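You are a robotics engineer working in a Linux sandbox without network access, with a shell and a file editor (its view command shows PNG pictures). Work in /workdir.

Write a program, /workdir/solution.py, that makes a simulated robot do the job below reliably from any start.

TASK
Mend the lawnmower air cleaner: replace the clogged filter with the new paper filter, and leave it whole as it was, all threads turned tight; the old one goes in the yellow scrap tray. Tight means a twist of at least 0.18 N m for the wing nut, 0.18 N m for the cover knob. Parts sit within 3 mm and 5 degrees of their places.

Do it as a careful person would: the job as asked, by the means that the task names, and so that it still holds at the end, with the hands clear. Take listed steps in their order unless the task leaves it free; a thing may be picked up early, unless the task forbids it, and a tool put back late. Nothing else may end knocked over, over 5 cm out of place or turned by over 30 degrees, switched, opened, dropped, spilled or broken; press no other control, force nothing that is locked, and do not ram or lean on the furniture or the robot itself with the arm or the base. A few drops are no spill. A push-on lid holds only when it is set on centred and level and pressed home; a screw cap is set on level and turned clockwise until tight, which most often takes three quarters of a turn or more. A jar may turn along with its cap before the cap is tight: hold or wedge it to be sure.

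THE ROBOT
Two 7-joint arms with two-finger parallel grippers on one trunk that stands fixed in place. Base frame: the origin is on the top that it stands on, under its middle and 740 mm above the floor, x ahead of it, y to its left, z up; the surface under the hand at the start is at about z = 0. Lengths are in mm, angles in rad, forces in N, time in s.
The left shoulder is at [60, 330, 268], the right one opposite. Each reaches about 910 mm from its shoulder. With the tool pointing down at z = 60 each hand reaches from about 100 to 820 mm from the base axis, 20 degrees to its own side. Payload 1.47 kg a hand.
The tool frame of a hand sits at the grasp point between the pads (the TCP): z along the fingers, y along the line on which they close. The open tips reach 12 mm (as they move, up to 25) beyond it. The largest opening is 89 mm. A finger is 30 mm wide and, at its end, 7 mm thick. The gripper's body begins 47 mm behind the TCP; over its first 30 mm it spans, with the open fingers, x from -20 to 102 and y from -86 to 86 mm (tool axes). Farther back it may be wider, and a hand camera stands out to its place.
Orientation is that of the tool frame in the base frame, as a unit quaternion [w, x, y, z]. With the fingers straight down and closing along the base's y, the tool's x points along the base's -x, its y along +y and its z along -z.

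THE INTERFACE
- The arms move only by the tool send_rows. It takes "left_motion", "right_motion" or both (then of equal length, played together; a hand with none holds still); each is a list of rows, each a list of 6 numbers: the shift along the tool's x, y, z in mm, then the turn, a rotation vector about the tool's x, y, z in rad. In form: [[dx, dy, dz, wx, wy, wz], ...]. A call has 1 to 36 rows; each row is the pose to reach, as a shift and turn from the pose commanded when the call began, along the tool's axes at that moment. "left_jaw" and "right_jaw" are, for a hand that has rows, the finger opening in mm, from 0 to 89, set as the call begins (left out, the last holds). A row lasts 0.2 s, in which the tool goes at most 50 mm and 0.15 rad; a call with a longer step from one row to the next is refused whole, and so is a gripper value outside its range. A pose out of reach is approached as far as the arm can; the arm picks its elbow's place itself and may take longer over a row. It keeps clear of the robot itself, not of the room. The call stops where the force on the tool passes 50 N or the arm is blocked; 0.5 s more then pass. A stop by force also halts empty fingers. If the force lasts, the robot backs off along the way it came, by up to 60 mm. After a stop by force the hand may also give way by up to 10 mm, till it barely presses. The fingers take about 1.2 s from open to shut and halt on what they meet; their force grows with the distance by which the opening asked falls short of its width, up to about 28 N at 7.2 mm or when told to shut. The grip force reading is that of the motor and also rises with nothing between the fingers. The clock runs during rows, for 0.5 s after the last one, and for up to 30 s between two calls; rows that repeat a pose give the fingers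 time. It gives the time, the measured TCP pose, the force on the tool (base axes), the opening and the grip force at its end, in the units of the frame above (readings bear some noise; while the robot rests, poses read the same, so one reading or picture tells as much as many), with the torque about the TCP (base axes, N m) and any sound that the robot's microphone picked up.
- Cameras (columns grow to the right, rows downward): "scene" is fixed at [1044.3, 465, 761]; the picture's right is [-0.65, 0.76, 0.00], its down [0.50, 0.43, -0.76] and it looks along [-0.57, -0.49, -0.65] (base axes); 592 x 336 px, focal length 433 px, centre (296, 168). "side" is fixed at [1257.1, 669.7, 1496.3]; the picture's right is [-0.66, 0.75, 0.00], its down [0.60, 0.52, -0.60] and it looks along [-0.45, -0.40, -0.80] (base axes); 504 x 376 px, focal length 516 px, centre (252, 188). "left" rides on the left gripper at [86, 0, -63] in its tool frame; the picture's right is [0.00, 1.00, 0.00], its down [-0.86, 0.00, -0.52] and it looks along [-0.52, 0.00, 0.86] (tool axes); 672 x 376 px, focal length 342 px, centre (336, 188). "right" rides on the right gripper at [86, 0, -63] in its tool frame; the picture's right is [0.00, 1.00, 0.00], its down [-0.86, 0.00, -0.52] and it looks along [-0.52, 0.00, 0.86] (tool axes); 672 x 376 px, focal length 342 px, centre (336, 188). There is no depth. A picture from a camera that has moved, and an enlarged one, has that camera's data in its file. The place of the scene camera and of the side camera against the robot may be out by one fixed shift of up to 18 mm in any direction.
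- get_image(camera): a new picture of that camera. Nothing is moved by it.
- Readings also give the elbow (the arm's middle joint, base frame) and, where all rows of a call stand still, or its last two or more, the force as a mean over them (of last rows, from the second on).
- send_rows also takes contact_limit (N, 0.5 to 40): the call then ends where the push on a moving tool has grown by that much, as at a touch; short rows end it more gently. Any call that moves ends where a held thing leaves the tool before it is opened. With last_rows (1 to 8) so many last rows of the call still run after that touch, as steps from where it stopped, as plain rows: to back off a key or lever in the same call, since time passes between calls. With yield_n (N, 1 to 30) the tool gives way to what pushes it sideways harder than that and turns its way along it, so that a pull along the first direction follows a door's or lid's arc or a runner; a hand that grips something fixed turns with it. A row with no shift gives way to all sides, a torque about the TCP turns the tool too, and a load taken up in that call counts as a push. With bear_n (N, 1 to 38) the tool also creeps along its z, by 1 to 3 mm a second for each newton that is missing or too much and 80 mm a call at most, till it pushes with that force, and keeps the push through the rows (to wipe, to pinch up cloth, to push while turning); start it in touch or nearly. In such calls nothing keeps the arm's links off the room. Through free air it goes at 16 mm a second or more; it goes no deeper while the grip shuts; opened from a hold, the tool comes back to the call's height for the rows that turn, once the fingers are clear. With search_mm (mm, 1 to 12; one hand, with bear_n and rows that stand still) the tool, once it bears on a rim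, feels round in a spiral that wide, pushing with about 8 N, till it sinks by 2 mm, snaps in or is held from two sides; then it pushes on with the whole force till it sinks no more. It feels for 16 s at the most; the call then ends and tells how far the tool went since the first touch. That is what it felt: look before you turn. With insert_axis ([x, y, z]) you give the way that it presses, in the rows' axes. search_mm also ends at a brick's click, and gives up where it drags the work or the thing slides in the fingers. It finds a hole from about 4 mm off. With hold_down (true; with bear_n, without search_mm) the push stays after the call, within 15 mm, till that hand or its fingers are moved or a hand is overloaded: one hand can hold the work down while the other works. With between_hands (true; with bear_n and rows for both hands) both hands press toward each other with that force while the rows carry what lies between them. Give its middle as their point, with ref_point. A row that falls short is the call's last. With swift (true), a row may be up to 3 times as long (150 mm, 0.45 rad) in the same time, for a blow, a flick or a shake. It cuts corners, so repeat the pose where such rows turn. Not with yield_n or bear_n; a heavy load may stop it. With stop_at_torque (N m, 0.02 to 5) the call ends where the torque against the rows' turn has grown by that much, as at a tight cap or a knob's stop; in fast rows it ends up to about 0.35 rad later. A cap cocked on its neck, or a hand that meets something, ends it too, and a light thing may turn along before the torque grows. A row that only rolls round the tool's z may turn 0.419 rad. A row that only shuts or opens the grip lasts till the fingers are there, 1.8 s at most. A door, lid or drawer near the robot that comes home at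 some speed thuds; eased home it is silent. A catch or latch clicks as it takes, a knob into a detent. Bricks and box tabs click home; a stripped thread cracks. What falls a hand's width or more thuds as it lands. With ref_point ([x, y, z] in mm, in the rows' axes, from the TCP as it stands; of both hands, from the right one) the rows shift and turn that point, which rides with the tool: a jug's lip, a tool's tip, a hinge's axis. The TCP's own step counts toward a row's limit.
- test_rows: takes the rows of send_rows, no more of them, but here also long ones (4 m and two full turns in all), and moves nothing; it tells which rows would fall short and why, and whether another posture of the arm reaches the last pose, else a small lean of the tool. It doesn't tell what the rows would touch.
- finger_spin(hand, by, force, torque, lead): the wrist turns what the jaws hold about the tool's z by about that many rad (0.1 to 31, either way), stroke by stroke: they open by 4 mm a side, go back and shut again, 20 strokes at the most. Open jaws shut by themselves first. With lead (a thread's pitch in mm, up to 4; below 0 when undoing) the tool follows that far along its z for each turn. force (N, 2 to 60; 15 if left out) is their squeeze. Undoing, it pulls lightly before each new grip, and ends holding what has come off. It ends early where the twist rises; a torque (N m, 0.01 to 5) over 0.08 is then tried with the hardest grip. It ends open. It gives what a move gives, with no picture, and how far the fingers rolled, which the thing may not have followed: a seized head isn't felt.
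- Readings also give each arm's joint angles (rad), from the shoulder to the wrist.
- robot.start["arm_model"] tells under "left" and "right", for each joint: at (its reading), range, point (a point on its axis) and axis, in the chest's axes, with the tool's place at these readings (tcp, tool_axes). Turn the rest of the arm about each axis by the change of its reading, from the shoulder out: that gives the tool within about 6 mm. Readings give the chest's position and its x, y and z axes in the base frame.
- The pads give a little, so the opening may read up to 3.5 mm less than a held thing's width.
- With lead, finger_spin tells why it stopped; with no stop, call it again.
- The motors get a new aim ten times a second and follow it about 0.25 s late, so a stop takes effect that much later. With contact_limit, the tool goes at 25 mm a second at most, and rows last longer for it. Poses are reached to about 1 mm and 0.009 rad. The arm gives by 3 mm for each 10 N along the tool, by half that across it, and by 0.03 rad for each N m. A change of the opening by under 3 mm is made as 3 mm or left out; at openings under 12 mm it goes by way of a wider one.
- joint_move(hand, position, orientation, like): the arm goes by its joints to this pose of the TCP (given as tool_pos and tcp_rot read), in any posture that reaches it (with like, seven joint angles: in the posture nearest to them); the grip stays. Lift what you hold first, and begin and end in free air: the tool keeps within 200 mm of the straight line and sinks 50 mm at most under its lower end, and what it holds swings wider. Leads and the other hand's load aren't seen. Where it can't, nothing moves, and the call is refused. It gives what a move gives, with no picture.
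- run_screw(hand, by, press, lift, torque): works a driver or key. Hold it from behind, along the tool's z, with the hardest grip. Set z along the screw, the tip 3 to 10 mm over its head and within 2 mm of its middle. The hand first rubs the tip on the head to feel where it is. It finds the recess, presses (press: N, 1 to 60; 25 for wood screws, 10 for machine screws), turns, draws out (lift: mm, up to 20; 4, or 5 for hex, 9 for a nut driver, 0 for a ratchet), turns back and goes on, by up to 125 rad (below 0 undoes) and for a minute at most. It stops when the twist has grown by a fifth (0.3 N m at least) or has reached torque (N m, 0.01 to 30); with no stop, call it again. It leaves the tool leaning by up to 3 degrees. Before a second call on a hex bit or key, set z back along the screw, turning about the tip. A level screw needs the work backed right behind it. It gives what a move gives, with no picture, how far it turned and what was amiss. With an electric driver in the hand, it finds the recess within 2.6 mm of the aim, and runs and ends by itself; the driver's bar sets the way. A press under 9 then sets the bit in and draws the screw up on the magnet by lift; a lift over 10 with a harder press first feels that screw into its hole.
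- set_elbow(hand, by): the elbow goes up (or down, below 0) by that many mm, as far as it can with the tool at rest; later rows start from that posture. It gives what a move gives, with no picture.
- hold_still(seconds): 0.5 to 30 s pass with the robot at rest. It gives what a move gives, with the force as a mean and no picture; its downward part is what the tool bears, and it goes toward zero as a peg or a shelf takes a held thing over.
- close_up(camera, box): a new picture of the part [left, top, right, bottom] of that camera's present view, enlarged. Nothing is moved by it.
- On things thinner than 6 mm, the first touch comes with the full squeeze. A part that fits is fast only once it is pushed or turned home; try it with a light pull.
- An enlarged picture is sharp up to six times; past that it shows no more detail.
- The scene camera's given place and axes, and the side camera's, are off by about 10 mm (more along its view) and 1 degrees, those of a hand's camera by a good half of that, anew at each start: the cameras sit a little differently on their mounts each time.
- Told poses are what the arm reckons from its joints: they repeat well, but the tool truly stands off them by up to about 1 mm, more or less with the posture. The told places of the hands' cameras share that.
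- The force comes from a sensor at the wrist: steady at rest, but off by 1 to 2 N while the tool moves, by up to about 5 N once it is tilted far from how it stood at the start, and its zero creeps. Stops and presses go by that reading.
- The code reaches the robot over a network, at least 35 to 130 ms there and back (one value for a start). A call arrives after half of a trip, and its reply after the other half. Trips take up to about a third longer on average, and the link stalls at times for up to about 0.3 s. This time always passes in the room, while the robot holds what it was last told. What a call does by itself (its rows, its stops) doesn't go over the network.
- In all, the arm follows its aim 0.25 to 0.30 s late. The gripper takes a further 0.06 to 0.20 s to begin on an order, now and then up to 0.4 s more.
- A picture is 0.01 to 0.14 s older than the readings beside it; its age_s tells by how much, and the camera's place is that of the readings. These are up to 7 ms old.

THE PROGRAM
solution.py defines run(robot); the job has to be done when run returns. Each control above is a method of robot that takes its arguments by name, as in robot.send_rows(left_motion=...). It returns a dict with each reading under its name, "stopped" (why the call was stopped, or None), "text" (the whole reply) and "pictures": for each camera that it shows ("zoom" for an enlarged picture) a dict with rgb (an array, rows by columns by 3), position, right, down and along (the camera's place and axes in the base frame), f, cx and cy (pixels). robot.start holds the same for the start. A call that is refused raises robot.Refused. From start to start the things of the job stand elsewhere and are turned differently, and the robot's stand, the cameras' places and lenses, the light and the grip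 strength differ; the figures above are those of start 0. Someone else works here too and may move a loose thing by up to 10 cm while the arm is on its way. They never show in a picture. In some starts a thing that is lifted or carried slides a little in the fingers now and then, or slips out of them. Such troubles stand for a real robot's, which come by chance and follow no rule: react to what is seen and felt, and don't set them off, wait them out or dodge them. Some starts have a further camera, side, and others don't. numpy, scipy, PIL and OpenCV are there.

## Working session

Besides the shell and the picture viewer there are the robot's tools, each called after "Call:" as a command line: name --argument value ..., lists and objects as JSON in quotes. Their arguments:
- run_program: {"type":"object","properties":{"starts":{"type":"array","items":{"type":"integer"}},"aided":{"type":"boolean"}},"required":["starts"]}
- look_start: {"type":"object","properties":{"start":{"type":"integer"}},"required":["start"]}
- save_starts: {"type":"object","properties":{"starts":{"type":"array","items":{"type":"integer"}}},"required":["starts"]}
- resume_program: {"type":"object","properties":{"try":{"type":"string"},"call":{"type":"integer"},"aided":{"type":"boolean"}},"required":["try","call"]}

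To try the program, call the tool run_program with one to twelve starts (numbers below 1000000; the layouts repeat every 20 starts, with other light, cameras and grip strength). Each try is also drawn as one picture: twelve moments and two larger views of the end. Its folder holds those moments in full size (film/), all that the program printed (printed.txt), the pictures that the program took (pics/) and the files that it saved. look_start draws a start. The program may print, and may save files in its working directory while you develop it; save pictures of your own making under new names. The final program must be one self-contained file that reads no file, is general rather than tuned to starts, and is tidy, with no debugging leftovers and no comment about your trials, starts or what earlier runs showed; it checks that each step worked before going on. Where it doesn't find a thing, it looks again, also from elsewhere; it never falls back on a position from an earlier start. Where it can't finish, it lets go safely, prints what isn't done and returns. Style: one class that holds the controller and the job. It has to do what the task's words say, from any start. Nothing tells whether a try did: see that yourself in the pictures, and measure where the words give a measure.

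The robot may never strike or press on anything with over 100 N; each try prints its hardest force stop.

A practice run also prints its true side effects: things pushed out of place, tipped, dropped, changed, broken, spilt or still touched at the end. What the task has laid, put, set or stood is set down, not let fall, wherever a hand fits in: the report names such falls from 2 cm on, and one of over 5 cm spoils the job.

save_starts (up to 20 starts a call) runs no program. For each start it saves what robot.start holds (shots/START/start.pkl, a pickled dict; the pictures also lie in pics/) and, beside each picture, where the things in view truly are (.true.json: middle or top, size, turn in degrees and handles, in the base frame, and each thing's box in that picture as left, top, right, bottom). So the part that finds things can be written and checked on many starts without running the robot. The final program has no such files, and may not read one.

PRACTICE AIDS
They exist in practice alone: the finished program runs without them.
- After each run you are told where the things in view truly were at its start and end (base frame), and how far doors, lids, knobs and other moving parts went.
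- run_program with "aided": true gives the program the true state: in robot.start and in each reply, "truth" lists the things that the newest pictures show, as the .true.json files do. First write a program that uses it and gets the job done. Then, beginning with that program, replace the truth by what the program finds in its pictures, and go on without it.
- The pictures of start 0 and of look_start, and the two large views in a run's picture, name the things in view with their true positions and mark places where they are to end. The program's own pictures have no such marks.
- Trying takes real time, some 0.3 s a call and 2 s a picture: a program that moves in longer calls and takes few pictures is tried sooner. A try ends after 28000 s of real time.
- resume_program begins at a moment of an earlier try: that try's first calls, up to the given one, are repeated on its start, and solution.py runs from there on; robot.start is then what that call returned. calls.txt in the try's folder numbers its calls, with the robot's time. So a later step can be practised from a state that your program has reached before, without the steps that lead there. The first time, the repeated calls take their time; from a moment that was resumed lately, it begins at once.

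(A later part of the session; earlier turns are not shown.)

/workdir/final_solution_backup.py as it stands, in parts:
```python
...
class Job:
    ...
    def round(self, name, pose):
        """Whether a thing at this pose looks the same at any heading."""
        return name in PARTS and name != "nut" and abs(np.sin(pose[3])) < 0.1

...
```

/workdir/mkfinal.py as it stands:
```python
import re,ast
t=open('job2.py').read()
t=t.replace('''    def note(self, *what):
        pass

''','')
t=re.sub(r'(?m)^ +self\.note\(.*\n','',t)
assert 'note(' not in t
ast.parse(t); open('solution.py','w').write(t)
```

```bash
cd /workdir && sed -n 1200,1492p solution.py
```

```text
                now, true = pose, true and now is None and self.regrips > 2  # by then the earlier views have to do
            turned = 0 if self.round(name, now) else abs(wrap(2 * (now - pose)[2])) / 2
            if np.linalg.norm((now - pose)[[0, 1, 4]]) < 4.5 and turned < 0.12:
                break
        else:
            true = False
        p, foot = p + at(now - pose, 0), foot + at(now - pose, 0)
        self.travel([p - 45 * R[:, 2]])
        self.missed.append((p, R))
        if self.slide(p, 6, 3) and np.linalg.norm(self.aim[hand][0] - p) > (2 if true else 12):
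            if not on_stud:
                self.doubt(name)
            raise RuntimeError(f"the fingers touched something on the way to the {name}")
        self.shut(name, foot, axes, true)
        self.lift(on_stud)

    def lift(self, off_stud):
        """Draw the gripped part out: gently until it is known to be free, then straight off the stud or back the way the hand came."""
        name, (p, R) = self.held, self.aim[self.hand]
        out = UP if off_stud else -R[:, 2]
        if all(self.slide(p + 10 * out, 8) for _ in range(1 if off_stud else 2)):
            self.held = None
            self.doubt(name)
            raise RuntimeError(f"the {name} is stuck")
        self.stack = [part for part in self.stack if part != name]
        self.places.pop(name, None)
        self.missed, self.searches, self.astray = [], 0, None
        if off_stud:
            self.travel([at(p, max(p[2] + 10, STUD_TOP + 16 + np.linalg.norm(self.grip[0])))], step=13)
        elif out[2] < 0.99:
            self.travel([p + 45 * out], step=13)

    def set_down(self, spots):
        """Set the held part down on the best of these (cost, place) pairs, as near upright as the grip allows."""
        name, part, (foot, axes) = self.held, PARTS[self.held], self.grip
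        hull = foot + CORNERS[name] @ axes.T
        outline = np.vstack([hull, block((-15, 15), [0], [26 - 13 * (self.width / 89) ** 3])])
        tilt, upright, found = np.arctan2(axes[0, 2], -axes[2, 2]), axes[2, 2] < -0.81, []
        for lean in [tilt] if upright else {np.clip(tilt, -0.62, 1.3), -0.55, -0.4, 0, 0.6, 0.8, 0.95, 1.05, 1.2}:
            for heading in np.arange(24) * PI / 12:
                R, back = turn(heading, PI + lean), turn(heading, PI - 0.45 * np.sign(tilt))
                reach = at(R @ (foot + axes[:, 2] * part["height"] / 2), (outline @ R[2]).min())
                left_over = np.arccos(min(1, R[2] @ axes[:, 2]))
                found += [(spot - reach, R, back, extra + 8 * left_over, left_over > TOPPLE, spot) for extra, spot in spots]
        P, R, back, extra, topples, places = map(np.array, zip(*found))
        opening = min(89, max(part["opening"], self.width + 14))
        cost = self.strain(self.hand, P, R, opening, name) + extra
        if topples.any():  # it will then have to be taken again, with the hand leaning the other way
            cost += topples * (4 + np.minimum(12, self.strain(self.hand, places - 35 * back[..., 2], back, opening, name)))
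        options = [(cost[i], P[i], R[i], places[i]) for i in np.argsort(cost)]
        option = self.first_in_reach(options, 20) if options[0][2][2, 2] > -0.99 else options[0]
        if option is None:
            raise RuntimeError(f"no way of setting the {name} down was found")
        _, p, R, spot = option
        self.hop(p + 24 * UP, R)
        early = 24 if name in self.unsure else 12  # it may have slid down in the fingers
        if not self.slide(p - 14 * UP, 3, 1.5) or self.aim[self.hand][0][2] > p[2] + early:
            self.shun(spot)
            raise RuntimeError(f"the {name} found no footing")
        self.jaws(opening)
        self.held, self.released[name] = None, R
        x, y, _ = R @ axes[:, 0 if upright else 2]
        self.places[name] = np.array([*spot[:2], np.arctan2(y, x), PI / 2 * (R[2] @ axes[:, 2] < 0.7), spot[2]])
        self.travel([self.aim[self.hand][0] + 3 * UP - 75 * R[:, 2]], step=25)
        if not upright or name in self.unsure or self.locate(name) is None:
            self.unsure[name] = spot

    def unscrew(self, name):
        """Turn a threaded part off stroke by stroke, trying after each whether it lifts."""
        part, hand = PARTS[name], self.hand
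        pose = self.on_stud(name)
        if pose is None:
            return self.doubt(name)
        stud, start, end = self.places["carburettor"], 2.3, -2.3
        if name == "nut":
            start, end = wrap(2 * (self.azimuth(hand, stud) - pose[2] - PI / 2 - 0.8)) / 2 + 0.8, -PI / 2
        z = part["seat"] + CLEAR + FINGER
        self.travel([at(stud, STUD_TOP + 40)], self.axes(hand, at(stud, z), start), part["opening"])
        unloaded = self.state[hand + "_wrist_force"][2]
        if self.slide(at(stud, z), 6):
            raise RuntimeError(f"the fingers touched something on the way to the {name}")
        for stroke in range(30):
            self.shut(name, at(stud, z - CLEAR - FINGER), self.aim[hand][1] @ DOWN @ turn(PI / 2))
            if name == self.astray and not stroke and not self.slide(at(stud, z + 9), 5):
                return self.lift(True)
            z += part["pitch"] * (start - end) / (2 * PI)
            poses = self.twist(z, end, 0.38 if stroke else 0.2)
            stop = self.play(poses + [(poses[-1][0] + 2 * UP, poses[-1][1])] * 3)
            if stop:
                raise RuntimeError(stop)
            if self.state[hand + "_mean force"][2] - unloaded > -1.8 and not self.slide(at(stud, z + 9), 5):
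                return self.lift(True)
            start, self.held = -end, None
            self.play([(at(stud, z), self.aim[hand][1])] * 3 + self.twist(z, start), part["opening"])
        raise RuntimeError(f"the {name} does not come off its thread")

    def put_on_stud(self, roll):
        """Lower the held part over the stud, feeling for the hole if it stops early."""
        name, part, hand = self.held, PARTS[self.held], self.hand
        self.view_carburettor(roll)
        if abs(self.state[hand + "_gripper_width"] - part["width"]) > 3:
            raise RuntimeError(f"the {name} has shifted in the fingers")
        R = self.axes(hand, at(self.places["carburettor"], 0), roll)
        seated = at(self.places["carburettor"], part["seat"] + part["rest"]) - R @ self.grip[0]
        above = at(seated, STUD_TOP + 9 + self.grip[0][2])
        self.travel([at(above, self.aim[hand][0][2]), above], R)
        for _ in range(3):
            self.slide(seated - 7 * UP, 4, 2 if "pitch" in part else 5)
            if self.aim[hand][0][2] < seated[2] + 2.5:
                break
            self.play([self.aim[hand]] * 2, bear_n=6, search_mm=5)
            self.aim[hand] = self.tool(hand)
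            if self.aim[hand][0][2] < seated[2] + 6.5:
                break
        if not -4 < self.aim[hand][0][2] - seated[2] < 6.5:
            raise RuntimeError(f"the {name} did not go down onto its seat")
        self.stack.append(name)

    def screw(self):
        """Start the held part on its thread, run it down stroke by stroke and tighten it; returns the twist reached."""
        part, hand = PARTS[self.held], self.hand
        winged = self.held == "nut"
        end, home = PI / 2 if winged else 2.2, part["seat"] + CLEAR + FINGER
        self.play(self.twist(self.aim[hand][0][2], end, 0.3), bear_n=4)
        if not self.slide(self.aim[hand][0] + 9 * UP, 5, 2):
            raise RuntimeError(f"the {self.stack.pop()} did not catch its thread")
        z = home + 5.5 * part["pitch"]
        for _ in range(30):
            roll = self.roll(hand, *self.aim[hand])
            start = roll - PI * np.floor((roll + 2.4) / PI) if winged else -end
            self.play([self.aim[hand]] * 3 + self.twist(z, start), part["opening"])
            unloaded, torques = self.state[hand + "_ft_torque"][2], [0, 0]
            if abs(self.jaws(0) - part["width"]) > 3:
                raise RuntimeError(f"the grip missed the {self.held}")
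            z = max(z - part["pitch"] * (end - start) / (2 * PI), home)
            if not self.play(self.twist(z, end, 0.3), stop_at_torque=0.13):
                continue
            if z > home + 1.5 * part["pitch"]:
                raise RuntimeError(f"the {self.held} binds before it is down")
            while self.roll(hand, *self.aim[hand]) < 2.6:
                if self.play(self.twist(z, self.roll(hand, *self.aim[hand]) + 0.05)):
                    break
                torques.append(self.state[hand + "_ft_torque"][2] - unloaded)
                if np.mean(torques[-3:]) > TIGHT:  # single readings chatter
                    return np.mean(torques[-3:])
        raise RuntimeError(f"the {self.held} does not get tight")

    def recover(self):
        """After a mishap: set down what is still held, or else let go and back away."""
        name, hand = self.held, self.hand
        if name and name not in self.stack:
            self.doubt(name)
            self.width = self.jaws(0)
            if self.width > 8:
                if np.linalg.norm(self.aim[hand][0][:2] - self.places["carburettor"][:2]) < 30:
                    self.lift(True)
                return self.set_down(self.free_spots(name, {hand, self.main}))
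            self.places.pop(name, None)
            self.order("hold_still", seconds=4)
        self.held = None
        width = self.state[hand + "_gripper_width"]
        if self.squeezing and width > 8:
            self.jaws(max(46, min(89, width + 16)))
        p, R = self.aim[hand]
        if p[2] < 215:
            self.play([(p - back * R[:, 2], R) for back in range(10, 70, 10)], contact_limit=10)
        if self.squeezing:
            self.jaws(46)

    # ---- The job

    def fetch(self, name, hand, tilt=0.0):
        """Get a part upright into this hand with this tilt, by way of the bench and the other hand if need be."""
        for self.regrips in range(10):
            doubtful = sorted(self.unsure)
            for part in doubtful:
                self.examine(part)
            if name in self.stack:
                self.use(self.main)
            else:
                costs = {h: self.grasps(h, name, self.places[name], tilt)[0][0] + 6 * (h != hand) + (h != self.hand) for h in HANDS}
                self.use(min(costs, key=costs.get))
            if name in self.stack and "pitch" in PARTS[name]:
                self.unscrew(name)
            else:
                self.pick(name, tilt if self.hand == hand else 0.0, name in doubtful)
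            if self.held:
                if self.hand == hand and self.true_grip:
                    return
                self.set_down(self.free_spots(name, {hand, self.hand}))
        raise RuntimeError(f"the {name} could not be taken properly")

    def remove(self, name):
        """Take a part off the stud and set it down on the bench."""
        self.fetch(name, self.main)
        self.set_down(self.free_spots(name, [self.main]))

    def tray_spot(self, hand):
        """The tray's middle, or a little beside it if that is too near the hand's own shoulder."""
        tray = self.places["tray"]
        shifts = block(np.arange(-32, 33, 4), (-8, -4, 0, 4, 8), [4]) @ turn(tray[2]).T
        spots = at(tray, 0) + shifts
        return spots[np.argmin(np.linalg.norm(shifts, axis=1) + 5 * np.maximum(0, 208 - self.radius(hand, spots)))]

    def scrap(self, name):
        """Set a part down in the tray and see that it is in there."""
        tilts = {hand: self.tilt_for(hand, self.tray_spot(hand) + 160 * UP) for hand in (self.main, OTHER[self.main])}
        hand = next((hand for hand in tilts if tilts[hand] is not None), None)
        if hand is None:
            raise RuntimeError("the tray is out of reach")
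        self.fetch(name, hand, tilts[hand])
        p = self.tray_spot(hand) + 140 * UP
        self.hop(p, self.axes(hand, p, 0.0, turn(self.azimuth(hand, p), -tilts[hand]) @ -UP))
        if self.locate("tray") is None:
            self.find("tray")
        self.set_down([(0, self.tray_spot(hand))])
        if name in self.unsure:
            self.examine(name)
        tray, pose = self.places["tray"], self.places[name]
        if (abs((pose - tray)[:2] @ turn(tray[2])[:2, :2]) > (50, 30)).any():
            raise RuntimeError(f"the {name} is not in the tray")

    def fit(self, name):
        """Put a part on the stud, and tighten it or see that it is on its seat."""
        part = PARTS[name]
        if name in self.unsure and name not in self.places:
            self.examine(name)
        if name in self.stack:
            self.remove(name)
        self.fetch(name, self.main)
        stud = self.places["carburettor"]
        as_it_was = self.roll(self.hand, at(stud, STUD_TOP), turn(stud[2]) @ self.grip[1].T)
        self.put_on_stud(-2.2 if "pitch" in part else as_it_was if name == "cover" and abs(as_it_was) < 1.2 else 0.0)
        if "pitch" in part:
            print(f"The {name} is tight at {self.screw():.2f} N m.")
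        self.jaws(part["opening"])
        self.held = None
        self.travel([at(self.aim[self.hand][0], STUD_TOP + 60)])
        if "pitch" not in part:
            pose = self.on_stud(name)
            if pose is None or pose[4] > part["seat"] + 4:
                raise RuntimeError(f"the {name} is not seen on its seat")

    def finish(self):
        """Leave the hand empty and clear of the work."""
        if self.held:
            self.recover()
        p = self.aim[self.hand][0]
        self.travel([at(p, max(p[2], 290))], jaw=89)

    def let_go(self):
        """Lower what is held until it bears on something, and leave it there."""
        p = self.aim[self.hand][0]
        self.slide(at(p, 20), 3)
        self.jaws(PARTS[self.held]["opening"])
        self.held = None
        self.slide(at(p, max(p[2], STUD_TOP + 60)), 10)

    def attempt(self, step, *arguments):
        """Carry out a step, recovering and trying again when it goes wrong."""
        for trial in range(10):
            try:
                if trial:
                    self.recover()
                return step(*arguments)
            except self.mishaps as error:
                trouble = str(error)
                print(f"Trouble: {trouble}.")
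        raise RuntimeError(trouble)

    def run(self):
        steps = [("find the things", self.survey)]
        steps += [(f"take off the {name}", self.remove, name) for name in ("knob", "cover", "nut")]
        steps += [("put the old filter in the tray", self.scrap, "old filter")]
        steps += [(f"fit the {name}", self.fit, name) for name in ("new filter", "nut", "cover", "knob")]
        try:
            while steps:
                self.attempt(*steps[0][1:])
                steps.pop(0)
            print("The new filter is fitted, both threads are tight and the old filter is in the tray.")
        except RuntimeError:
            print("Not done: " + ", ".join(step[0] for step in steps) + ".")
        try:
            self.attempt(self.finish)
        except RuntimeError:
            print("The hand could not be put away.")
            if self.held:
                with contextlib.suppress(*self.mishaps):
                    self.let_go()


def run(robot):
    Job(robot).run()
```

```bash
cd /workdir && cat > inspect_tail.py <<'EOF'


def run(robot):
    first = robot.start
    robot.start = dict(first)
    robot.start.setdefault("pictures", {})
    print(sorted(first.keys()))
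    from scipy.spatial.transform import Rotation as Rot
    def pose():
        w, x, y, z = st["right_tcp_rot"]
        return np.array(st["right_tool_pos"]), Rot.from_quat([x, y, z, w]).as_matrix()
    st = dict(first)
    st.update(robot.send_rows(right_motion=[[0, 0, -20 * i, 0, 0, 0] for i in range(1, 4)]))
    q7 = st["right_joint angles"][6]
    print("q7", q7)
    for target in (-2.0, -1.0, 0.0, 1.0, 2.0):
        d = target - st["right_joint angles"][6]
        n = int(abs(d) / 0.3) + 1
        st.update(robot.send_rows(right_motion=[[0, 0, 0, 0, 0, d * i / n] for i in range(1, n + 1)]))
        r = robot.get_image(camera="right")
        print(round(st["right_joint angles"][6], 2), [(t.get("name"), {k: v for k, v in t.items() if k not in ("name", "box")}) for t in (r.get("truth") or []) if "filter" in str(t) or "tray" in str(t)] if isinstance(r.get("truth"), list) else r.get("truth"))
EOF
cat final_solution_backup.py inspect_tail.py > solution.py
```

```text
(no output)
```

Call:
resume_program --try "074_start515" --call 304 --aided true

```text
start 515: the program ran to its end; ended at 717 s after 11 calls; force stops 0; side effects: none; picture: runs/075_start515/film.png
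truly, at the start (base frame, mm): mower carburettor middle [301.0, 45.0, 84.0], turned -149.0 degrees; paper filter middle [222.0, -199.0, 26.0], turned -179.0 degrees; air filter cover middle [301.0, 45.0, 113.0], turned -149.0 degrees; cover knob middle [301.0, 45.0, 163.0], turned -149.0 degrees; yellow scrap tray top [515.0, 150.0, 4.0], turned -135.0 degrees; leaflet middle [592.0, -81.0, 133.0], turned -140.0 degrees; yellow scrap tray middle [515.0, 150.0, 18.0], turned -135.0 degrees
truly, at the end (base frame, mm): mower carburettor middle [300.0, 45.0, 84.0], turned -149.0 degrees; paper filter middle [300.0, 45.0, 104.0], turned 160.0 degrees; air filter cover middle [300.0, 44.0, 113.0], turned -150.0 degrees; cover knob middle [300.0, 45.0, 164.0], turned 44.0 degrees; clogged filter middle [516.0, 152.0, 30.0], turned -83.0 degrees; yellow scrap tray top [515.0, 150.0, 4.0], turned -135.0 degrees; leaflet middle [592.0, -81.0, 133.0], turned -140.0 degrees; yellow scrap tray middle [515.0, 150.0, 18.0], turned -135.0 degrees
50.0, 4.0], 'size': [136.0, 96.0], 'yaw': -135.0}), ('yellow scrap tray', {'centre': [515.0, 150.0, 18.0], 'size': [150.0, 110.0, 35.0], 'yaw': -135.0, 'tilt': 0, 'foot_top_z': [0.0, 35.0]})]
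-1.0 [('paper filter', {'centre': [300.0, 45.0, 104.0], 'size': [56.0, 56.0, 52.0], 'yaw': 160.0, 'tilt': 0, 'foot_top_z': [78.0, 130.0]}), ('air filter cover', {'centre': [300.0, 44.0, 113.0], 'size': [77.0, 77.0, 82.0], 'yaw': -150.0, 'tilt': 0, 'foot_top_z': [72.0, 154.0]}), ('clogged filter', {'centre': [516.0, 152.0, 30.0], 'size': [56.0, 56.0, 52.0], 'yaw': -83.0, 'tilt': 0, 'foot_top_z': [4.0, 56.0]}), ('yellow scrap tray', {'top': [515.0, 150.0, 4.0], 'size': [136.0, 96.0], 'yaw': -135.0}), ('yellow scrap tray', {'centre': [515.0, 150.0, 18.0], 'size': [150.0, 110.0, 35.0], 'yaw': -135.0, 'tilt': 0, 'foot_top_z': [0.0, 35.0]})]
-0.0 [('paper filter', {'centre': [300.0, 45.0, 104.0], 'size': [56.0, 56.0, 52.0], 'yaw': 160.0, 'tilt': 0, 'foot_top_z': [78.0, 130.0]}), ('air filter cover', {'centre': [300.0, 44.0, 113.0], 'size': [77.0, 77.0, 82.0], 'yaw': -150.0, 'tilt': 0, 'foot_top_z': [72.0, 154.0]}), ('yellow scrap tray', {'top': [515.0, 150.0, 4.0], 'size': [136.0, 96.0], 'yaw': -135.0}), ('yellow scrap tray', {'centre': [515.0, 150.0, 18.0], 'size': [150.0, 110.0, 35.0], 'yaw': -135.0, 'tilt': 0, 'foot_top_z': [0.0, 35.0]})]
0.99 [('paper filter', {'centre': [300.0, 45.0, 104.0], 'size': [56.0, 56.0, 52.0], 'yaw': 160.0, 'tilt': 0, 'foot_top_z': [78.0, 130.0]}), ('air filter cover', {'centre': [300.0, 44.0, 113.0], 'size': [77.0, 77.0, 82.0], 'yaw': -150.0, 'tilt': 0, 'foot_top_z': [72.0, 154.0]}), ('yellow scrap tray', {'top': [515.0, 150.0, 4.0], 'size': [136.0, 96.0], 'yaw': -135.0}), ('yellow scrap tray', {'centre': [515.0, 150.0, 18.0], 'size': [150.0, 110.0, 35.0], 'yaw': -135.0, 'tilt': 0, 'foot_top_z': [0.0, 35.0]})]
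1.99 [('paper filter', {'centre': [300.0, 45.0, 104.0], 'size': [56.0, 56.0, 52.0], 'yaw': 160.0, 'tilt': 0, 'foot_top_z': [78.0, 130.0]}), ('air filter cover', {'centre': [300.0, 44.0, 113.0], 'size': [77.0, 77.0, 82.0], 'yaw': -150.0, 'tilt': 0, 'foot_top_z': [72.0, 154.0]}), ('clogged filter', {'centre': [516.0, 152.0, 30.0], 'size': [56.0, 56.0, 52.0], 'yaw': -83.0, 'tilt': 0, 'foot_top_z': [4.0, 56.0]}), ('yellow scrap tray', {'top': [515.0, 150.0, 4.0], 'size': [136.0, 96.0], 'yaw': -135.0}), ('yellow scrap tray', {'centre': [515.0, 150.0, 18.0], 'size': [150.0, 110.0, 35.0], 'yaw': -135.0, 'tilt': 0, 'foot_top_z': [0.0, 35.0]})]
```

Call:
resume_program --try "074_start525" --call 697 --aided true

```text
start 525: the program ran to its end; ended at 1192 s after 11 calls; force stops 0; side effects: none; picture: runs/076_start525/film.png
truly, at the start (base frame, mm): mower carburettor middle [605.0, -64.0, 84.0], turned -160.0 degrees; paper filter middle [408.0, 71.0, 26.0], turned 61.0 degrees; air filter cover middle [605.0, -64.0, 113.0], turned -160.0 degrees; cover knob middle [605.0, -64.0, 163.0], turned -160.0 degrees; yellow scrap tray top [820.0, -108.0, 4.0], turned 180.0 degrees
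truly, at the end (base frame, mm): mower carburettor middle [605.0, -64.0, 84.0], turned -160.0 degrees; paper filter middle [604.0, -64.0, 104.0], turned 50.0 degrees; air filter cover middle [604.0, -63.0, 113.0], turned -160.0 degrees; cover knob middle [605.0, -64.0, 164.0], turned -11.0 degrees; clogged filter middle [820.0, -107.0, 30.0], turned -101.0 degrees; yellow scrap tray top [820.0, -108.0, 4.0], turned 180.0 degrees; leaflet middle [704.0, -318.0, 133.0], turned 170.0 degrees; yellow scrap tray middle [820.0, -108.0, 18.0], turned 180.0 degrees
], 'size': [136.0, 96.0], 'yaw': 180.0}), ('yellow scrap tray', {'centre': [820.0, -108.0, 18.0], 'size': [150.0, 110.0, 35.0], 'yaw': 180.0, 'tilt': 0, 'foot_top_z': [0.0, 35.0]})]
-1.04 [('paper filter', {'centre': [604.0, -64.0, 104.0], 'size': [56.0, 56.0, 52.0], 'yaw': 50.0, 'tilt': 0, 'foot_top_z': [78.0, 130.0]}), ('air filter cover', {'centre': [604.0, -63.0, 113.0], 'size': [77.0, 77.0, 82.0], 'yaw': -160.0, 'tilt': 0, 'foot_top_z': [72.0, 154.0]}), ('clogged filter', {'centre': [820.0, -107.0, 30.0], 'size': [56.0, 56.0, 52.0], 'yaw': -101.0, 'tilt': 0, 'foot_top_z': [4.0, 56.0]}), ('yellow scrap tray', {'top': [820.0, -108.0, 4.0], 'size': [136.0, 96.0], 'yaw': 180.0}), ('yellow scrap tray', {'centre': [820.0, -108.0, 18.0], 'size': [150.0, 110.0, 35.0], 'yaw': 180.0, 'tilt': 0, 'foot_top_z': [0.0, 35.0]})]
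-0.03 [('paper filter', {'centre': [604.0, -64.0, 104.0], 'size': [56.0, 56.0, 52.0], 'yaw': 50.0, 'tilt': 0, 'foot_top_z': [78.0, 130.0]}), ('air filter cover', {'centre': [604.0, -63.0, 113.0], 'size': [77.0, 77.0, 82.0], 'yaw': -160.0, 'tilt': 0, 'foot_top_z': [72.0, 154.0]}), ('yellow scrap tray', {'top': [820.0, -108.0, 4.0], 'size': [136.0, 96.0], 'yaw': 180.0}), ('yellow scrap tray', {'centre': [820.0, -108.0, 18.0], 'size': [150.0, 110.0, 35.0], 'yaw': 180.0, 'tilt': 0, 'foot_top_z': [0.0, 35.0]})]
0.97 [('paper filter', {'centre': [604.0, -64.0, 104.0], 'size': [56.0, 56.0, 52.0], 'yaw': 50.0, 'tilt': 0, 'foot_top_z': [78.0, 130.0]}), ('air filter cover', {'centre': [604.0, -63.0, 113.0], 'size': [77.0, 77.0, 82.0], 'yaw': -160.0, 'tilt': 0, 'foot_top_z': [72.0, 154.0]}), ('yellow scrap tray', {'top': [820.0, -108.0, 4.0], 'size': [136.0, 96.0], 'yaw': 180.0}), ('yellow scrap tray', {'centre': [820.0, -108.0, 18.0], 'size': [150.0, 110.0, 35.0], 'yaw': 180.0, 'tilt': 0, 'foot_top_z': [0.0, 35.0]})]
1.98 [('paper filter', {'centre': [604.0, -64.0, 104.0], 'size': [56.0, 56.0, 52.0], 'yaw': 50.0, 'tilt': 0, 'foot_top_z': [78.0, 130.0]}), ('air filter cover', {'centre': [604.0, -63.0, 113.0], 'size': [77.0, 77.0, 82.0], 'yaw': -160.0, 'tilt': 0, 'foot_top_z': [72.0, 154.0]}), ('clogged filter', {'centre': [820.0, -107.0, 30.0], 'size': [56.0, 56.0, 52.0], 'yaw': -101.0, 'tilt': 0, 'foot_top_z': [4.0, 56.0]}), ('yellow scrap tray', {'top': [820.0, -108.0, 4.0], 'size': [136.0, 96.0], 'yaw': 180.0}), ('yellow scrap tray', {'centre': [820.0, -108.0, 18.0], 'size': [150.0, 110.0, 35.0], 'yaw': 180.0, 'tilt': 0, 'foot_top_z': [0.0, 35.0]})]
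```

Call:
resume_program --try "074_start514" --call 503 --aided true

```text
start 514: the program ran to its end; ended at 1083 s after 11 calls; force stops 0; side effects: none; picture: runs/077_start514/film.png
truly, at the start (base frame, mm): mower carburettor middle [198.0, 15.0, 84.0], turned -101.0 degrees; paper filter middle [169.0, -169.0, 26.0], turned -51.0 degrees; air filter cover middle [198.0, 15.0, 113.0], turned -101.0 degrees; cover knob middle [198.0, 15.0, 163.0], turned -101.0 degrees; yellow scrap tray top [258.0, 220.0, 4.0], turned -90.0 degrees; leaflet middle [504.0, 34.0, 133.0], turned -89.0 degrees; yellow scrap tray middle [258.0, 220.0, 18.0], turned -90.0 degrees
truly, at the end (base frame, mm): mower carburettor middle [198.0, 15.0, 84.0], turned -101.0 degrees; paper filter middle [198.0, 14.0, 104.0], turned 102.0 degrees; air filter cover middle [198.0, 14.0, 113.0], turned -102.0 degrees; cover knob middle [198.0, 15.0, 164.0], turned 80.0 degrees; clogged filter middle [258.0, 220.0, 30.0], turned -173.0 degrees; yellow scrap tray top [258.0, 220.0, 4.0], turned -90.0 degrees; leaflet middle [504.0, 34.0, 133.0], turned -89.0 degrees; yellow scrap tray middle [258.0, 220.0, 18.0], turned -90.0 degrees
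8.0, 220.0, 30.0], 'size': [56.0, 56.0, 52.0], 'yaw': -173.0, 'tilt': 0, 'foot_top_z': [4.0, 56.0]}), ('yellow scrap tray', {'top': [258.0, 220.0, 4.0], 'size': [136.0, 96.0], 'yaw': -90.0}), ('yellow scrap tray', {'centre': [258.0, 220.0, 18.0], 'size': [150.0, 110.0, 35.0], 'yaw': -90.0, 'tilt': 0, 'foot_top_z': [0.0, 35.0]})]
-1.04 [('paper filter', {'centre': [198.0, 14.0, 104.0], 'size': [56.0, 56.0, 52.0], 'yaw': 102.0, 'tilt': 0, 'foot_top_z': [78.0, 130.0]}), ('air filter cover', {'centre': [198.0, 14.0, 113.0], 'size': [77.0, 77.0, 82.0], 'yaw': -102.0, 'tilt': 0, 'foot_top_z': [72.0, 154.0]}), ('yellow scrap tray', {'top': [258.0, 220.0, 4.0], 'size': [136.0, 96.0], 'yaw': -90.0}), ('yellow scrap tray', {'centre': [258.0, 220.0, 18.0], 'size': [150.0, 110.0, 35.0], 'yaw': -90.0, 'tilt': 0, 'foot_top_z': [0.0, 35.0]})]
-0.05 [('paper filter', {'centre': [198.0, 14.0, 104.0], 'size': [56.0, 56.0, 52.0], 'yaw': 102.0, 'tilt': 0, 'foot_top_z': [78.0, 130.0]}), ('air filter cover', {'centre': [198.0, 14.0, 113.0], 'size': [77.0, 77.0, 82.0], 'yaw': -102.0, 'tilt': 0, 'foot_top_z': [72.0, 154.0]}), ('yellow scrap tray', {'top': [258.0, 220.0, 4.0], 'size': [136.0, 96.0], 'yaw': -90.0}), ('yellow scrap tray', {'centre': [258.0, 220.0, 18.0], 'size': [150.0, 110.0, 35.0], 'yaw': -90.0, 'tilt': 0, 'foot_top_z': [0.0, 35.0]})]
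0.94 [('paper filter', {'centre': [198.0, 14.0, 104.0], 'size': [56.0, 56.0, 52.0], 'yaw': 102.0, 'tilt': 0, 'foot_top_z': [78.0, 130.0]}), ('air filter cover', {'centre': [198.0, 14.0, 113.0], 'size': [77.0, 77.0, 82.0], 'yaw': -102.0, 'tilt': 0, 'foot_top_z': [72.0, 154.0]}), ('yellow scrap tray', {'top': [258.0, 220.0, 4.0], 'size': [136.0, 96.0], 'yaw': -90.0}), ('yellow scrap tray', {'centre': [258.0, 220.0, 18.0], 'size': [150.0, 110.0, 35.0], 'yaw': -90.0, 'tilt': 0, 'foot_top_z': [0.0, 35.0]})]
1.95 [('paper filter', {'centre': [198.0, 14.0, 104.0], 'size': [56.0, 56.0, 52.0], 'yaw': 102.0, 'tilt': 0, 'foot_top_z': [78.0, 130.0]}), ('air filter cover', {'centre': [198.0, 14.0, 113.0], 'size': [77.0, 77.0, 82.0], 'yaw': -102.0, 'tilt': 0, 'foot_top_z': [72.0, 154.0]}), ('clogged filter', {'centre': [258.0, 220.0, 30.0], 'size': [56.0, 56.0, 52.0], 'yaw': -173.0, 'tilt': 0, 'foot_top_z': [4.0, 56.0]}), ('yellow scrap tray', {'top': [258.0, 220.0, 4.0], 'size': [136.0, 96.0], 'yaw': -90.0}), ('yellow scrap tray', {'centre': [258.0, 220.0, 18.0], 'size': [150.0, 110.0, 35.0], 'yaw': -90.0, 'tilt': 0, 'foot_top_z': [0.0, 35.0]})]
```

Call:
resume_program --try "074_start513" --call 786 --aided true

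```text
start 513: the program ran to its end; ended at 1738 s after 11 calls; force stops 0; side effects: none; picture: runs/078_start513/film.png
truly, at the start (base frame, mm): mower carburettor middle [188.0, -48.0, 84.0], turned -90.0 degrees; paper filter middle [191.0, -267.0, 26.0], turned 30.0 degrees; air filter cover middle [188.0, -48.0, 113.0], turned -90.0 degrees; cover knob middle [188.0, -48.0, 163.0], turned -90.0 degrees; yellow scrap tray top [208.0, 220.0, 4.0], turned -90.0 degrees; leaflet middle [453.0, 73.0, 133.0], turned -89.0 degrees; yellow scrap tray middle [208.0, 220.0, 18.0], turned -90.0 degrees
truly, at the end (base frame, mm): mower carburettor middle [188.0, -48.0, 84.0], turned -90.0 degrees; air filter cover middle [188.0, -48.0, 113.0], turned -92.0 degrees; cover knob middle [188.0, -48.0, 164.0], turned -66.0 degrees; clogged filter middle [220.0, 194.0, 30.0], turned 7.0 degrees; yellow scrap tray top [208.0, 220.0, 4.0], turned -90.0 degrees; leaflet middle [453.0, 73.0, 133.0], turned -89.0 degrees; yellow scrap tray middle [208.0, 220.0, 18.0], turned -90.0 degrees
8.0, 104.0], 'size': [56.0, 56.0, 52.0], 'yaw': -52.0, 'tilt': 0, 'foot_top_z': [78.0, 130.0]}), ('air filter cover', {'centre': [188.0, -48.0, 113.0], 'size': [77.0, 77.0, 82.0], 'yaw': -92.0, 'tilt': 0, 'foot_top_z': [72.0, 154.0]}), ('yellow scrap tray', {'top': [208.0, 220.0, 4.0], 'size': [136.0, 96.0], 'yaw': -90.0}), ('yellow scrap tray', {'centre': [208.0, 220.0, 18.0], 'size': [150.0, 110.0, 35.0], 'yaw': -90.0, 'tilt': 0, 'foot_top_z': [0.0, 35.0]})]
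-1.0 [('paper filter', {'centre': [188.0, -48.0, 104.0], 'size': [56.0, 56.0, 52.0], 'yaw': -52.0, 'tilt': 0, 'foot_top_z': [78.0, 130.0]}), ('air filter cover', {'centre': [188.0, -48.0, 113.0], 'size': [77.0, 77.0, 82.0], 'yaw': -92.0, 'tilt': 0, 'foot_top_z': [72.0, 154.0]}), ('yellow scrap tray', {'top': [208.0, 220.0, 4.0], 'size': [136.0, 96.0], 'yaw': -90.0}), ('yellow scrap tray', {'centre': [208.0, 220.0, 18.0], 'size': [150.0, 110.0, 35.0], 'yaw': -90.0, 'tilt': 0, 'foot_top_z': [0.0, 35.0]})]
-0.01 [('paper filter', {'centre': [188.0, -48.0, 104.0], 'size': [56.0, 56.0, 52.0], 'yaw': -52.0, 'tilt': 0, 'foot_top_z': [78.0, 130.0]}), ('air filter cover', {'centre': [188.0, -48.0, 113.0], 'size': [77.0, 77.0, 82.0], 'yaw': -92.0, 'tilt': 0, 'foot_top_z': [72.0, 154.0]}), ('yellow scrap tray', {'top': [208.0, 220.0, 4.0], 'size': [136.0, 96.0], 'yaw': -90.0}), ('yellow scrap tray', {'centre': [208.0, 220.0, 18.0], 'size': [150.0, 110.0, 35.0], 'yaw': -90.0, 'tilt': 0, 'foot_top_z': [0.0, 35.0]})]
1.0 [('paper filter', {'centre': [188.0, -48.0, 104.0], 'size': [56.0, 56.0, 52.0], 'yaw': -52.0, 'tilt': 0, 'foot_top_z': [78.0, 130.0]}), ('air filter cover', {'centre': [188.0, -48.0, 113.0], 'size': [77.0, 77.0, 82.0], 'yaw': -92.0, 'tilt': 0, 'foot_top_z': [72.0, 154.0]}), ('yellow scrap tray', {'top': [208.0, 220.0, 4.0], 'size': [136.0, 96.0], 'yaw': -90.0}), ('yellow scrap tray', {'centre': [208.0, 220.0, 18.0], 'size': [150.0, 110.0, 35.0], 'yaw': -90.0, 'tilt': 0, 'foot_top_z': [0.0, 35.0]})]
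2.0 [('paper filter', {'centre': [188.0, -48.0, 104.0], 'size': [56.0, 56.0, 52.0], 'yaw': -52.0, 'tilt': 0, 'foot_top_z': [78.0, 130.0]}), ('air filter cover', {'centre': [188.0, -48.0, 113.0], 'size': [77.0, 77.0, 82.0], 'yaw': -92.0, 'tilt': 0, 'foot_top_z': [72.0, 154.0]}), ('yellow scrap tray', {'top': [208.0, 220.0, 4.0], 'size': [136.0, 96.0], 'yaw': -90.0}), ('yellow scrap tray', {'centre': [208.0, 220.0, 18.0], 'size': [150.0, 110.0, 35.0], 'yaw': -90.0, 'tilt': 0, 'foot_top_z': [0.0, 35.0]})]
```

```bash
cd /workdir && python mkfinal.py && cmp solution.py final_solution_backup.py && cmp solution.py runs/074_start512/solution.py && echo restored && tail -4 solution.py
```

```text
restored


def run(robot):
    Job(robot).run()
```

Call:
run_program --starts '[523,524,526,527,528,529,530,531,540,545,546,553]'

```text
start 523: the program ran to its end; ended at 704 s after 290 calls; force stops 0; side effects: none; picture: runs/079_start523/film.png
truly, at the start (base frame, mm): mower carburettor middle [427.0, 38.0, 84.0], turned -110.0 degrees; paper filter middle [487.0, -270.0, 26.0], turned -158.0 degrees; air filter cover middle [427.0, 38.0, 113.0], turned -110.0 degrees; cover knob middle [427.0, 38.0, 163.0], turned -110.0 degrees; yellow scrap tray top [458.0, 270.0, 4.0], turned -90.0 degrees
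truly, at the end (base frame, mm): mower carburettor middle [427.0, 38.0, 84.0], turned -110.0 degrees; paper filter middle [427.0, 39.0, 104.0], turned -75.0 degrees; air filter cover middle [426.0, 38.0, 113.0], turned -109.0 degrees; cover knob middle [427.0, 38.0, 164.0], turned 85.0 degrees; clogged filter middle [457.0, 270.0, 30.0], turned -142.0 degrees; yellow scrap tray top [458.0, 270.0, 4.0], turned -90.0 degrees; leaflet middle [686.0, 178.0, 133.0], turned -95.0 degrees; yellow scrap tray middle [458.0, 270.0, 18.0], turned -90.0 degrees
The nut is tight at 0.38 N m.
The knob is tight at 0.38 N m.
The new filter is fitted, both threads are tight and the old filter is in the tray.

start 524: the program ran to its end; ended at 695 s after 280 calls; force stops 0; side effects: none; picture: runs/079_start524/film.png
truly, at the start (base frame, mm): mower carburettor middle [213.0, -43.0, 84.0], turned -92.0 degrees; paper filter middle [316.0, -229.0, 26.0], turned -40.0 degrees; air filter cover middle [213.0, -43.0, 113.0], turned -92.0 degrees; cover knob middle [213.0, -43.0, 163.0], turned -92.0 degrees; yellow scrap tray top [358.0, 170.0, 4.0], turned -90.0 degrees; leaflet middle [560.0, 113.0, 133.0], turned -93.0 degrees; yellow scrap tray middle [358.0, 170.0, 18.0], turned -90.0 degrees
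truly, at the end (base frame, mm): mower carburettor middle [213.0, -43.0, 84.0], turned -92.0 degrees; paper filter middle [214.0, -44.0, 104.0], turned -53.0 degrees; air filter cover middle [212.0, -43.0, 113.0], turned -93.0 degrees; cover knob middle [213.0, -43.0, 164.0], turned -121.0 degrees; clogged filter middle [363.0, 170.0, 30.0], turned -38.0 degrees; yellow scrap tray top [358.0, 170.0, 4.0], turned -90.0 degrees; yellow scrap tray middle [358.0, 170.0, 18.0], turned -90.0 degrees; pliers middle [48.0, 150.0, 8.0], turned -92.0 degrees; leaflet middle [560.0, 113.0, 133.0], turned -93.0 degrees
The nut is tight at 0.37 N m.
The knob is tight at 0.34 N m.
The new filter is fitted, both threads are tight and the old filter is in the tray.

start 526: the program ran to its end; ended at 757 s after 319 calls; force stops 0; side effects: none; picture: runs/079_start526/film.png
truly, at the start (base frame, mm): mower carburettor middle [612.0, 73.0, 84.0], turned 180.0 degrees; paper filter middle [444.0, 65.0, 26.0], turned -142.0 degrees; air filter cover middle [612.0, 73.0, 113.0], turned 180.0 degrees; cover knob middle [612.0, 73.0, 163.0], turned 180.0 degrees; yellow scrap tray top [820.0, -108.0, 4.0], turned 180.0 degrees
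truly, at the end (base frame, mm): mower carburettor middle [612.0, 73.0, 84.0], turned 180.0 degrees; paper filter middle [612.0, 73.0, 104.0], turned -10.0 degrees; air filter cover middle [613.0, 73.0, 113.0], turned -175.0 degrees; cover knob middle [612.0, 73.0, 164.0], turned 17.0 degrees; clogged filter middle [820.0, -107.0, 30.0], turned 136.0 degrees; yellow scrap tray top [820.0, -108.0, 4.0], turned 180.0 degrees; leaflet middle [560.0, -316.0, 133.0], turned -172.0 degrees; pliers middle [800.0, 202.0, 8.0], turned 178.0 degrees; yellow scrap tray middle [820.0, -108.0, 18.0], turned 180.0 degrees
The nut is tight at 0.36 N m.
The knob is tight at 0.34 N m.
The new filter is fitted, both threads are tight and the old filter is in the tray.

start 527: the program ran to its end; ended at 688 s after 278 calls; force stops 0; side effects: none; picture: runs/079_start527/film.png
truly, at the start (base frame, mm): mower carburettor middle [332.0, -43.0, 84.0], turned -97.0 degrees; paper filter middle [400.0, -203.0, 26.0], turned -2.0 degrees; air filter cover middle [332.0, -43.0, 113.0], turned -97.0 degrees; cover knob middle [332.0, -43.0, 163.0], turned -97.0 degrees; yellow scrap tray top [458.0, 270.0, 4.0], turned -90.0 degrees; leaflet middle [634.0, 69.0, 133.0], turned -91.0 degrees; yellow scrap tray middle [458.0, 270.0, 18.0], turned -90.0 degrees
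truly, at the end (base frame, mm): mower carburettor middle [332.0, -43.0, 84.0], turned -97.0 degrees; paper filter middle [331.0, -43.0, 104.0], turned 1.0 degrees; air filter cover middle [332.0, -44.0, 113.0], turned -98.0 degrees; cover knob middle [332.0, -43.0, 164.0], turned 111.0 degrees; clogged filter middle [461.0, 269.0, 30.0], turned -15.0 degrees; leaflet middle [634.0, 69.0, 133.0], turned -91.0 degrees; yellow scrap tray middle [458.0, 270.0, 18.0], turned -90.0 degrees
The nut is tight at 0.42 N m.
The knob is tight at 0.33 N m.
The new filter is fitted, both threads are tight and the old filter is in the tray.

start 528: the program ran to its end; ended at 698 s after 313 calls; force stops 0; side effects: none; picture: runs/079_start528/film.png
truly, at the start (base frame, mm): mower carburettor middle [337.0, -6.0, 84.0], turned -144.0 degrees; paper filter middle [189.0, -177.0, 26.0], turned -164.0 degrees; air filter cover middle [337.0, -6.0, 113.0], turned -144.0 degrees; cover knob middle [337.0, -6.0, 163.0], turned -144.0 degrees; yellow scrap tray top [515.0, 150.0, 4.0], turned -135.0 degrees; leaflet middle [586.0, -74.0, 133.0], turned -138.0 degrees; yellow scrap tray middle [515.0, 150.0, 18.0], turned -135.0 degrees; pliers middle [282.0, 355.0, 8.0], turned -137.0 degrees
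truly, at the end (base frame, mm): mower carburettor middle [337.0, -6.0, 84.0], turned -145.0 degrees; paper filter middle [337.0, -7.0, 104.0], turned 179.0 degrees; air filter cover middle [337.0, -6.0, 113.0], turned -144.0 degrees; cover knob middle [337.0, -6.0, 164.0], turned 48.0 degrees; clogged filter middle [515.0, 149.0, 30.0], turned -72.0 degrees; yellow scrap tray top [515.0, 150.0, 4.0], turned -135.0 degrees; leaflet middle [586.0, -74.0, 133.0], turned -138.0 degrees; yellow scrap tray middle [515.0, 150.0, 18.0], turned -135.0 degrees
The nut is tight at 0.44 N m.
The knob is tight at 0.36 N m.
The new filter is fitted, both threads are tight and the old filter is in the tray.

start 529: the program ran to its end; ended at 693 s after 278 calls; force stops 0; side effects: none; picture: runs/079_start529/film.png
truly, at the start (base frame, mm): mower carburettor middle [248.0, -37.0, 84.0], turned -100.0 degrees; paper filter middle [359.0, -242.0, 26.0], turned 120.0 degrees; air filter cover middle [248.0, -37.0, 113.0], turned -100.0 degrees; cover knob middle [248.0, -37.0, 163.0], turned -100.0 degrees; yellow scrap tray top [358.0, 170.0, 4.0], turned -90.0 degrees; leaflet middle [555.0, -86.0, 133.0], turned -92.0 degrees; yellow scrap tray middle [358.0, 170.0, 18.0], turned -90.0 degrees
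truly, at the end (base frame, mm): mower carburettor middle [248.0, -37.0, 84.0], turned -100.0 degrees; paper filter middle [248.0, -36.0, 104.0], turned -122.0 degrees; air filter cover middle [248.0, -36.0, 113.0], turned -100.0 degrees; cover knob middle [248.0, -37.0, 164.0], turned 95.0 degrees; clogged filter middle [361.0, 171.0, 30.0], turned -20.0 degrees; yellow scrap tray top [358.0, 170.0, 4.0], turned -90.0 degrees; yellow scrap tray middle [358.0, 170.0, 18.0], turned -90.0 degrees; leaflet middle [555.0, -86.0, 133.0], turned -92.0 degrees; pliers middle [48.0, 150.0, 8.0], turned -92.0 degrees
The nut is tight at 0.47 N m.
The knob is tight at 0.37 N m.
The new filter is fitted, both threads are tight and the old filter is in the tray.

start 530: the program ran to its end; ended at 662 s after 274 calls; force stops 0; side effects: none; picture: runs/079_start530/film.png
truly, at the start (base frame, mm): mower carburettor middle [182.0, -15.0, 84.0], turned -77.0 degrees; paper filter middle [349.0, -254.0, 26.0], turned -169.0 degrees; air filter cover middle [182.0, -15.0, 113.0], turned -77.0 degrees; cover knob middle [182.0, -15.0, 163.0], turned -77.0 degrees; yellow scrap tray top [358.0, 170.0, 4.0], turned -90.0 degrees; leaflet middle [563.0, 83.0, 133.0], turned -87.0 degrees; yellow scrap tray middle [358.0, 170.0, 18.0], turned -90.0 degrees
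truly, at the end (base frame, mm): mower carburettor middle [182.0, -15.0, 84.0], turned -77.0 degrees; paper filter middle [182.0, -15.0, 104.0], turned -149.0 degrees; air filter cover middle [182.0, -15.0, 113.0], turned -76.0 degrees; cover knob middle [182.0, -15.0, 164.0], turned 119.0 degrees; clogged filter middle [361.0, 170.0, 30.0], turned -27.0 degrees; yellow scrap tray top [358.0, 170.0, 4.0], turned -90.0 degrees; pliers middle [48.0, 150.0, 8.0], turned -92.0 degrees; yellow scrap tray middle [358.0, 170.0, 18.0], turned -90.0 degrees; leaflet middle [563.0, 83.0, 133.0], turned -87.0 degrees
The nut is tight at 0.40 N m.
The knob is tight at 0.41 N m.
The new filter is fitted, both threads are tight and the old filter is in the tray.

start 531: the program ran to its end; ended at 699 s after 269 calls; force stops 0; side effects: none; picture: runs/079_start531/film.png
truly, at the start (base frame, mm): mower carburettor middle [153.0, -97.0, 84.0], turned -104.0 degrees; paper filter middle [283.0, -300.0, 26.0], turned 61.0 degrees; air filter cover middle [153.0, -97.0, 113.0], turned -104.0 degrees; cover knob middle [153.0, -97.0, 163.0], turned -104.0 degrees; yellow scrap tray top [258.0, 220.0, 4.0], turned -90.0 degrees; leaflet middle [485.0, 45.0, 133.0], turned -97.0 degrees
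truly, at the end (base frame, mm): mower carburettor middle [154.0, -97.0, 84.0], turned -105.0 degrees; paper filter middle [154.0, -97.0, 104.0], turned -142.0 degrees; air filter cover middle [155.0, -97.0, 113.0], turned -106.0 degrees; cover knob middle [154.0, -97.0, 164.0], turned 87.0 degrees; clogged filter middle [259.0, 222.0, 30.0], turned 177.0 degrees; yellow scrap tray top [258.0, 220.0, 4.0], turned -90.0 degrees; leaflet middle [485.0, 45.0, 133.0], turned -97.0 degrees; yellow scrap tray middle [258.0, 220.0, 18.0], turned -90.0 degrees
The nut is tight at 0.38 N m.
The knob is tight at 0.35 N m.
The new filter is fitted, both threads are tight and the old filter is in the tray.

start 540: the program ran to its end; ended at 965 s after 543 calls; force stops 0; side effects: none; picture: runs/079_start540/film.png
truly, at the start (base frame, mm): mower carburettor middle [591.0, -50.0, 84.0], turned 177.0 degrees; paper filter middle [389.0, 72.0, 26.0], turned -1.0 degrees; air filter cover middle [591.0, -50.0, 113.0], turned 177.0 degrees; cover knob middle [591.0, -50.0, 163.0], turned 177.0 degrees; yellow scrap tray top [820.0, -108.0, 4.0], turned 180.0 degrees; leaflet middle [600.0, -311.0, 133.0], turned -178.0 degrees
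truly, at the end (base frame, mm): mower carburettor middle [591.0, -50.0, 84.0], turned 177.0 degrees; paper filter middle [592.0, -50.0, 104.0], turned -18.0 degrees; air filter cover middle [592.0, -50.0, 113.0], turned -129.0 degrees; cover knob middle [591.0, -50.0, 164.0], turned 11.0 degrees; clogged filter middle [821.0, -109.0, 30.0], turned 154.0 degrees; yellow scrap tray top [820.0, -108.0, 4.0], turned 180.0 degrees; leaflet middle [600.0, -311.0, 133.0], turned -178.0 degrees; yellow scrap tray middle [820.0, -108.0, 18.0], turned 180.0 degrees; pliers middle [800.0, 202.0, 8.0], turned 178.0 degrees
Trouble: the cover slipped out of the fingers.
Trouble: the nut slipped out of the fingers.
The nut is tight at 0.36 N m.
The knob is tight at 0.33 N m.
The new filter is fitted, both threads are tight and the old filter is in the tray.

start 545: the program ran to its end; ended at 758 s after 395 calls; force stops 0; side effects: none; picture: runs/079_start545/film.png
truly, at the start (base frame, mm): mower carburettor middle [605.0, -64.0, 84.0], turned -160.0 degrees; paper filter middle [408.0, 71.0, 26.0], turned 61.0 degrees; air filter cover middle [605.0, -64.0, 113.0], turned -160.0 degrees; cover knob middle [605.0, -64.0, 163.0], turned -160.0 degrees; yellow scrap tray top [820.0, -108.0, 4.0], turned 180.0 degrees
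truly, at the end (base frame, mm): mower carburettor middle [605.0, -64.0, 84.0], turned -160.0 degrees; paper filter middle [605.0, -64.0, 104.0], turned 53.0 degrees; air filter cover middle [605.0, -63.0, 113.0], turned -160.0 degrees; cover knob middle [605.0, -64.0, 164.0], turned 49.0 degrees; clogged filter middle [820.0, -108.0, 30.0], turned -101.0 degrees; yellow scrap tray top [820.0, -108.0, 4.0], turned 180.0 degrees; leaflet middle [704.0, -318.0, 133.0], turned 170.0 degrees; yellow scrap tray middle [820.0, -108.0, 18.0], turned 180.0 degrees; pliers middle [800.0, 202.0, 8.0], turned 178.0 degrees
The nut is tight at 0.35 N m.
The knob is tight at 0.44 N m.
The new filter is fitted, both threads are tight and the old filter is in the tray.

start 546: the program ran to its end; ended at 763 s after 321 calls; force stops 0; side effects: none; picture: runs/079_start546/film.png
truly, at the start (base frame, mm): mower carburettor middle [612.0, 73.0, 84.0], turned 180.0 degrees; paper filter middle [444.0, 65.0, 26.0], turned -142.0 degrees; air filter cover middle [612.0, 73.0, 113.0], turned 180.0 degrees; cover knob middle [612.0, 73.0, 163.0], turned 180.0 degrees; yellow scrap tray top [820.0, -108.0, 4.0], turned 180.0 degrees; leaflet middle [560.0, -316.0, 133.0], turned -172.0 degrees
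truly, at the end (base frame, mm): mower carburettor middle [612.0, 73.0, 84.0], turned 180.0 degrees; paper filter middle [612.0, 73.0, 104.0], turned -10.0 degrees; air filter cover middle [612.0, 73.0, 113.0], turned -180.0 degrees; cover knob middle [612.0, 73.0, 164.0], turned 11.0 degrees; clogged filter middle [820.0, -105.0, 30.0], turned 135.0 degrees; yellow scrap tray top [820.0, -108.0, 4.0], turned -180.0 degrees; leaflet middle [560.0, -316.0, 133.0], turned -172.0 degrees; pliers middle [800.0, 202.0, 8.0], turned 178.0 degrees; yellow scrap tray middle [820.0, -108.0, 18.0], turned -180.0 degrees
The nut is tight at 0.43 N m.
The knob is tight at 0.33 N m.
The new filter is fitted, both threads are tight and the old filter is in the tray.

start 553: the program ran to its end; ended at 810 s after 322 calls; force stops 0; side effects: none; picture: runs/079_start553/film.png
truly, at the start (base frame, mm): mower carburettor middle [188.0, -48.0, 84.0], turned -90.0 degrees; paper filter middle [191.0, -267.0, 26.0], turned 30.0 degrees; air filter cover middle [188.0, -48.0, 113.0], turned -90.0 degrees; cover knob middle [188.0, -48.0, 163.0], turned -90.0 degrees; yellow scrap tray top [208.0, 220.0, 4.0], turned -90.0 degrees; leaflet middle [453.0, 73.0, 133.0], turned -89.0 degrees
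truly, at the end (base frame, mm): mower carburettor middle [188.0, -48.0, 84.0], turned -90.0 degrees; paper filter middle [188.0, -48.0, 104.0], turned -37.0 degrees; air filter cover middle [188.0, -49.0, 113.0], turned -159.0 degrees; cover knob middle [188.0, -48.0, 164.0], turned 96.0 degrees; clogged filter middle [218.0, 193.0, 30.0], turned 11.0 degrees; yellow scrap tray top [208.0, 220.0, 4.0], turned -90.0 degrees; leaflet middle [453.0, 73.0, 133.0], turned -89.0 degrees; yellow scrap tray middle [208.0, 220.0, 18.0], turned -90.0 degrees
The nut is tight at 0.48 N m.
Trouble: the cover did not go down onto its seat.
The knob is tight at 0.39 N m.
The new filter is fitted, both threads are tight and the old filter is in the tray.
```

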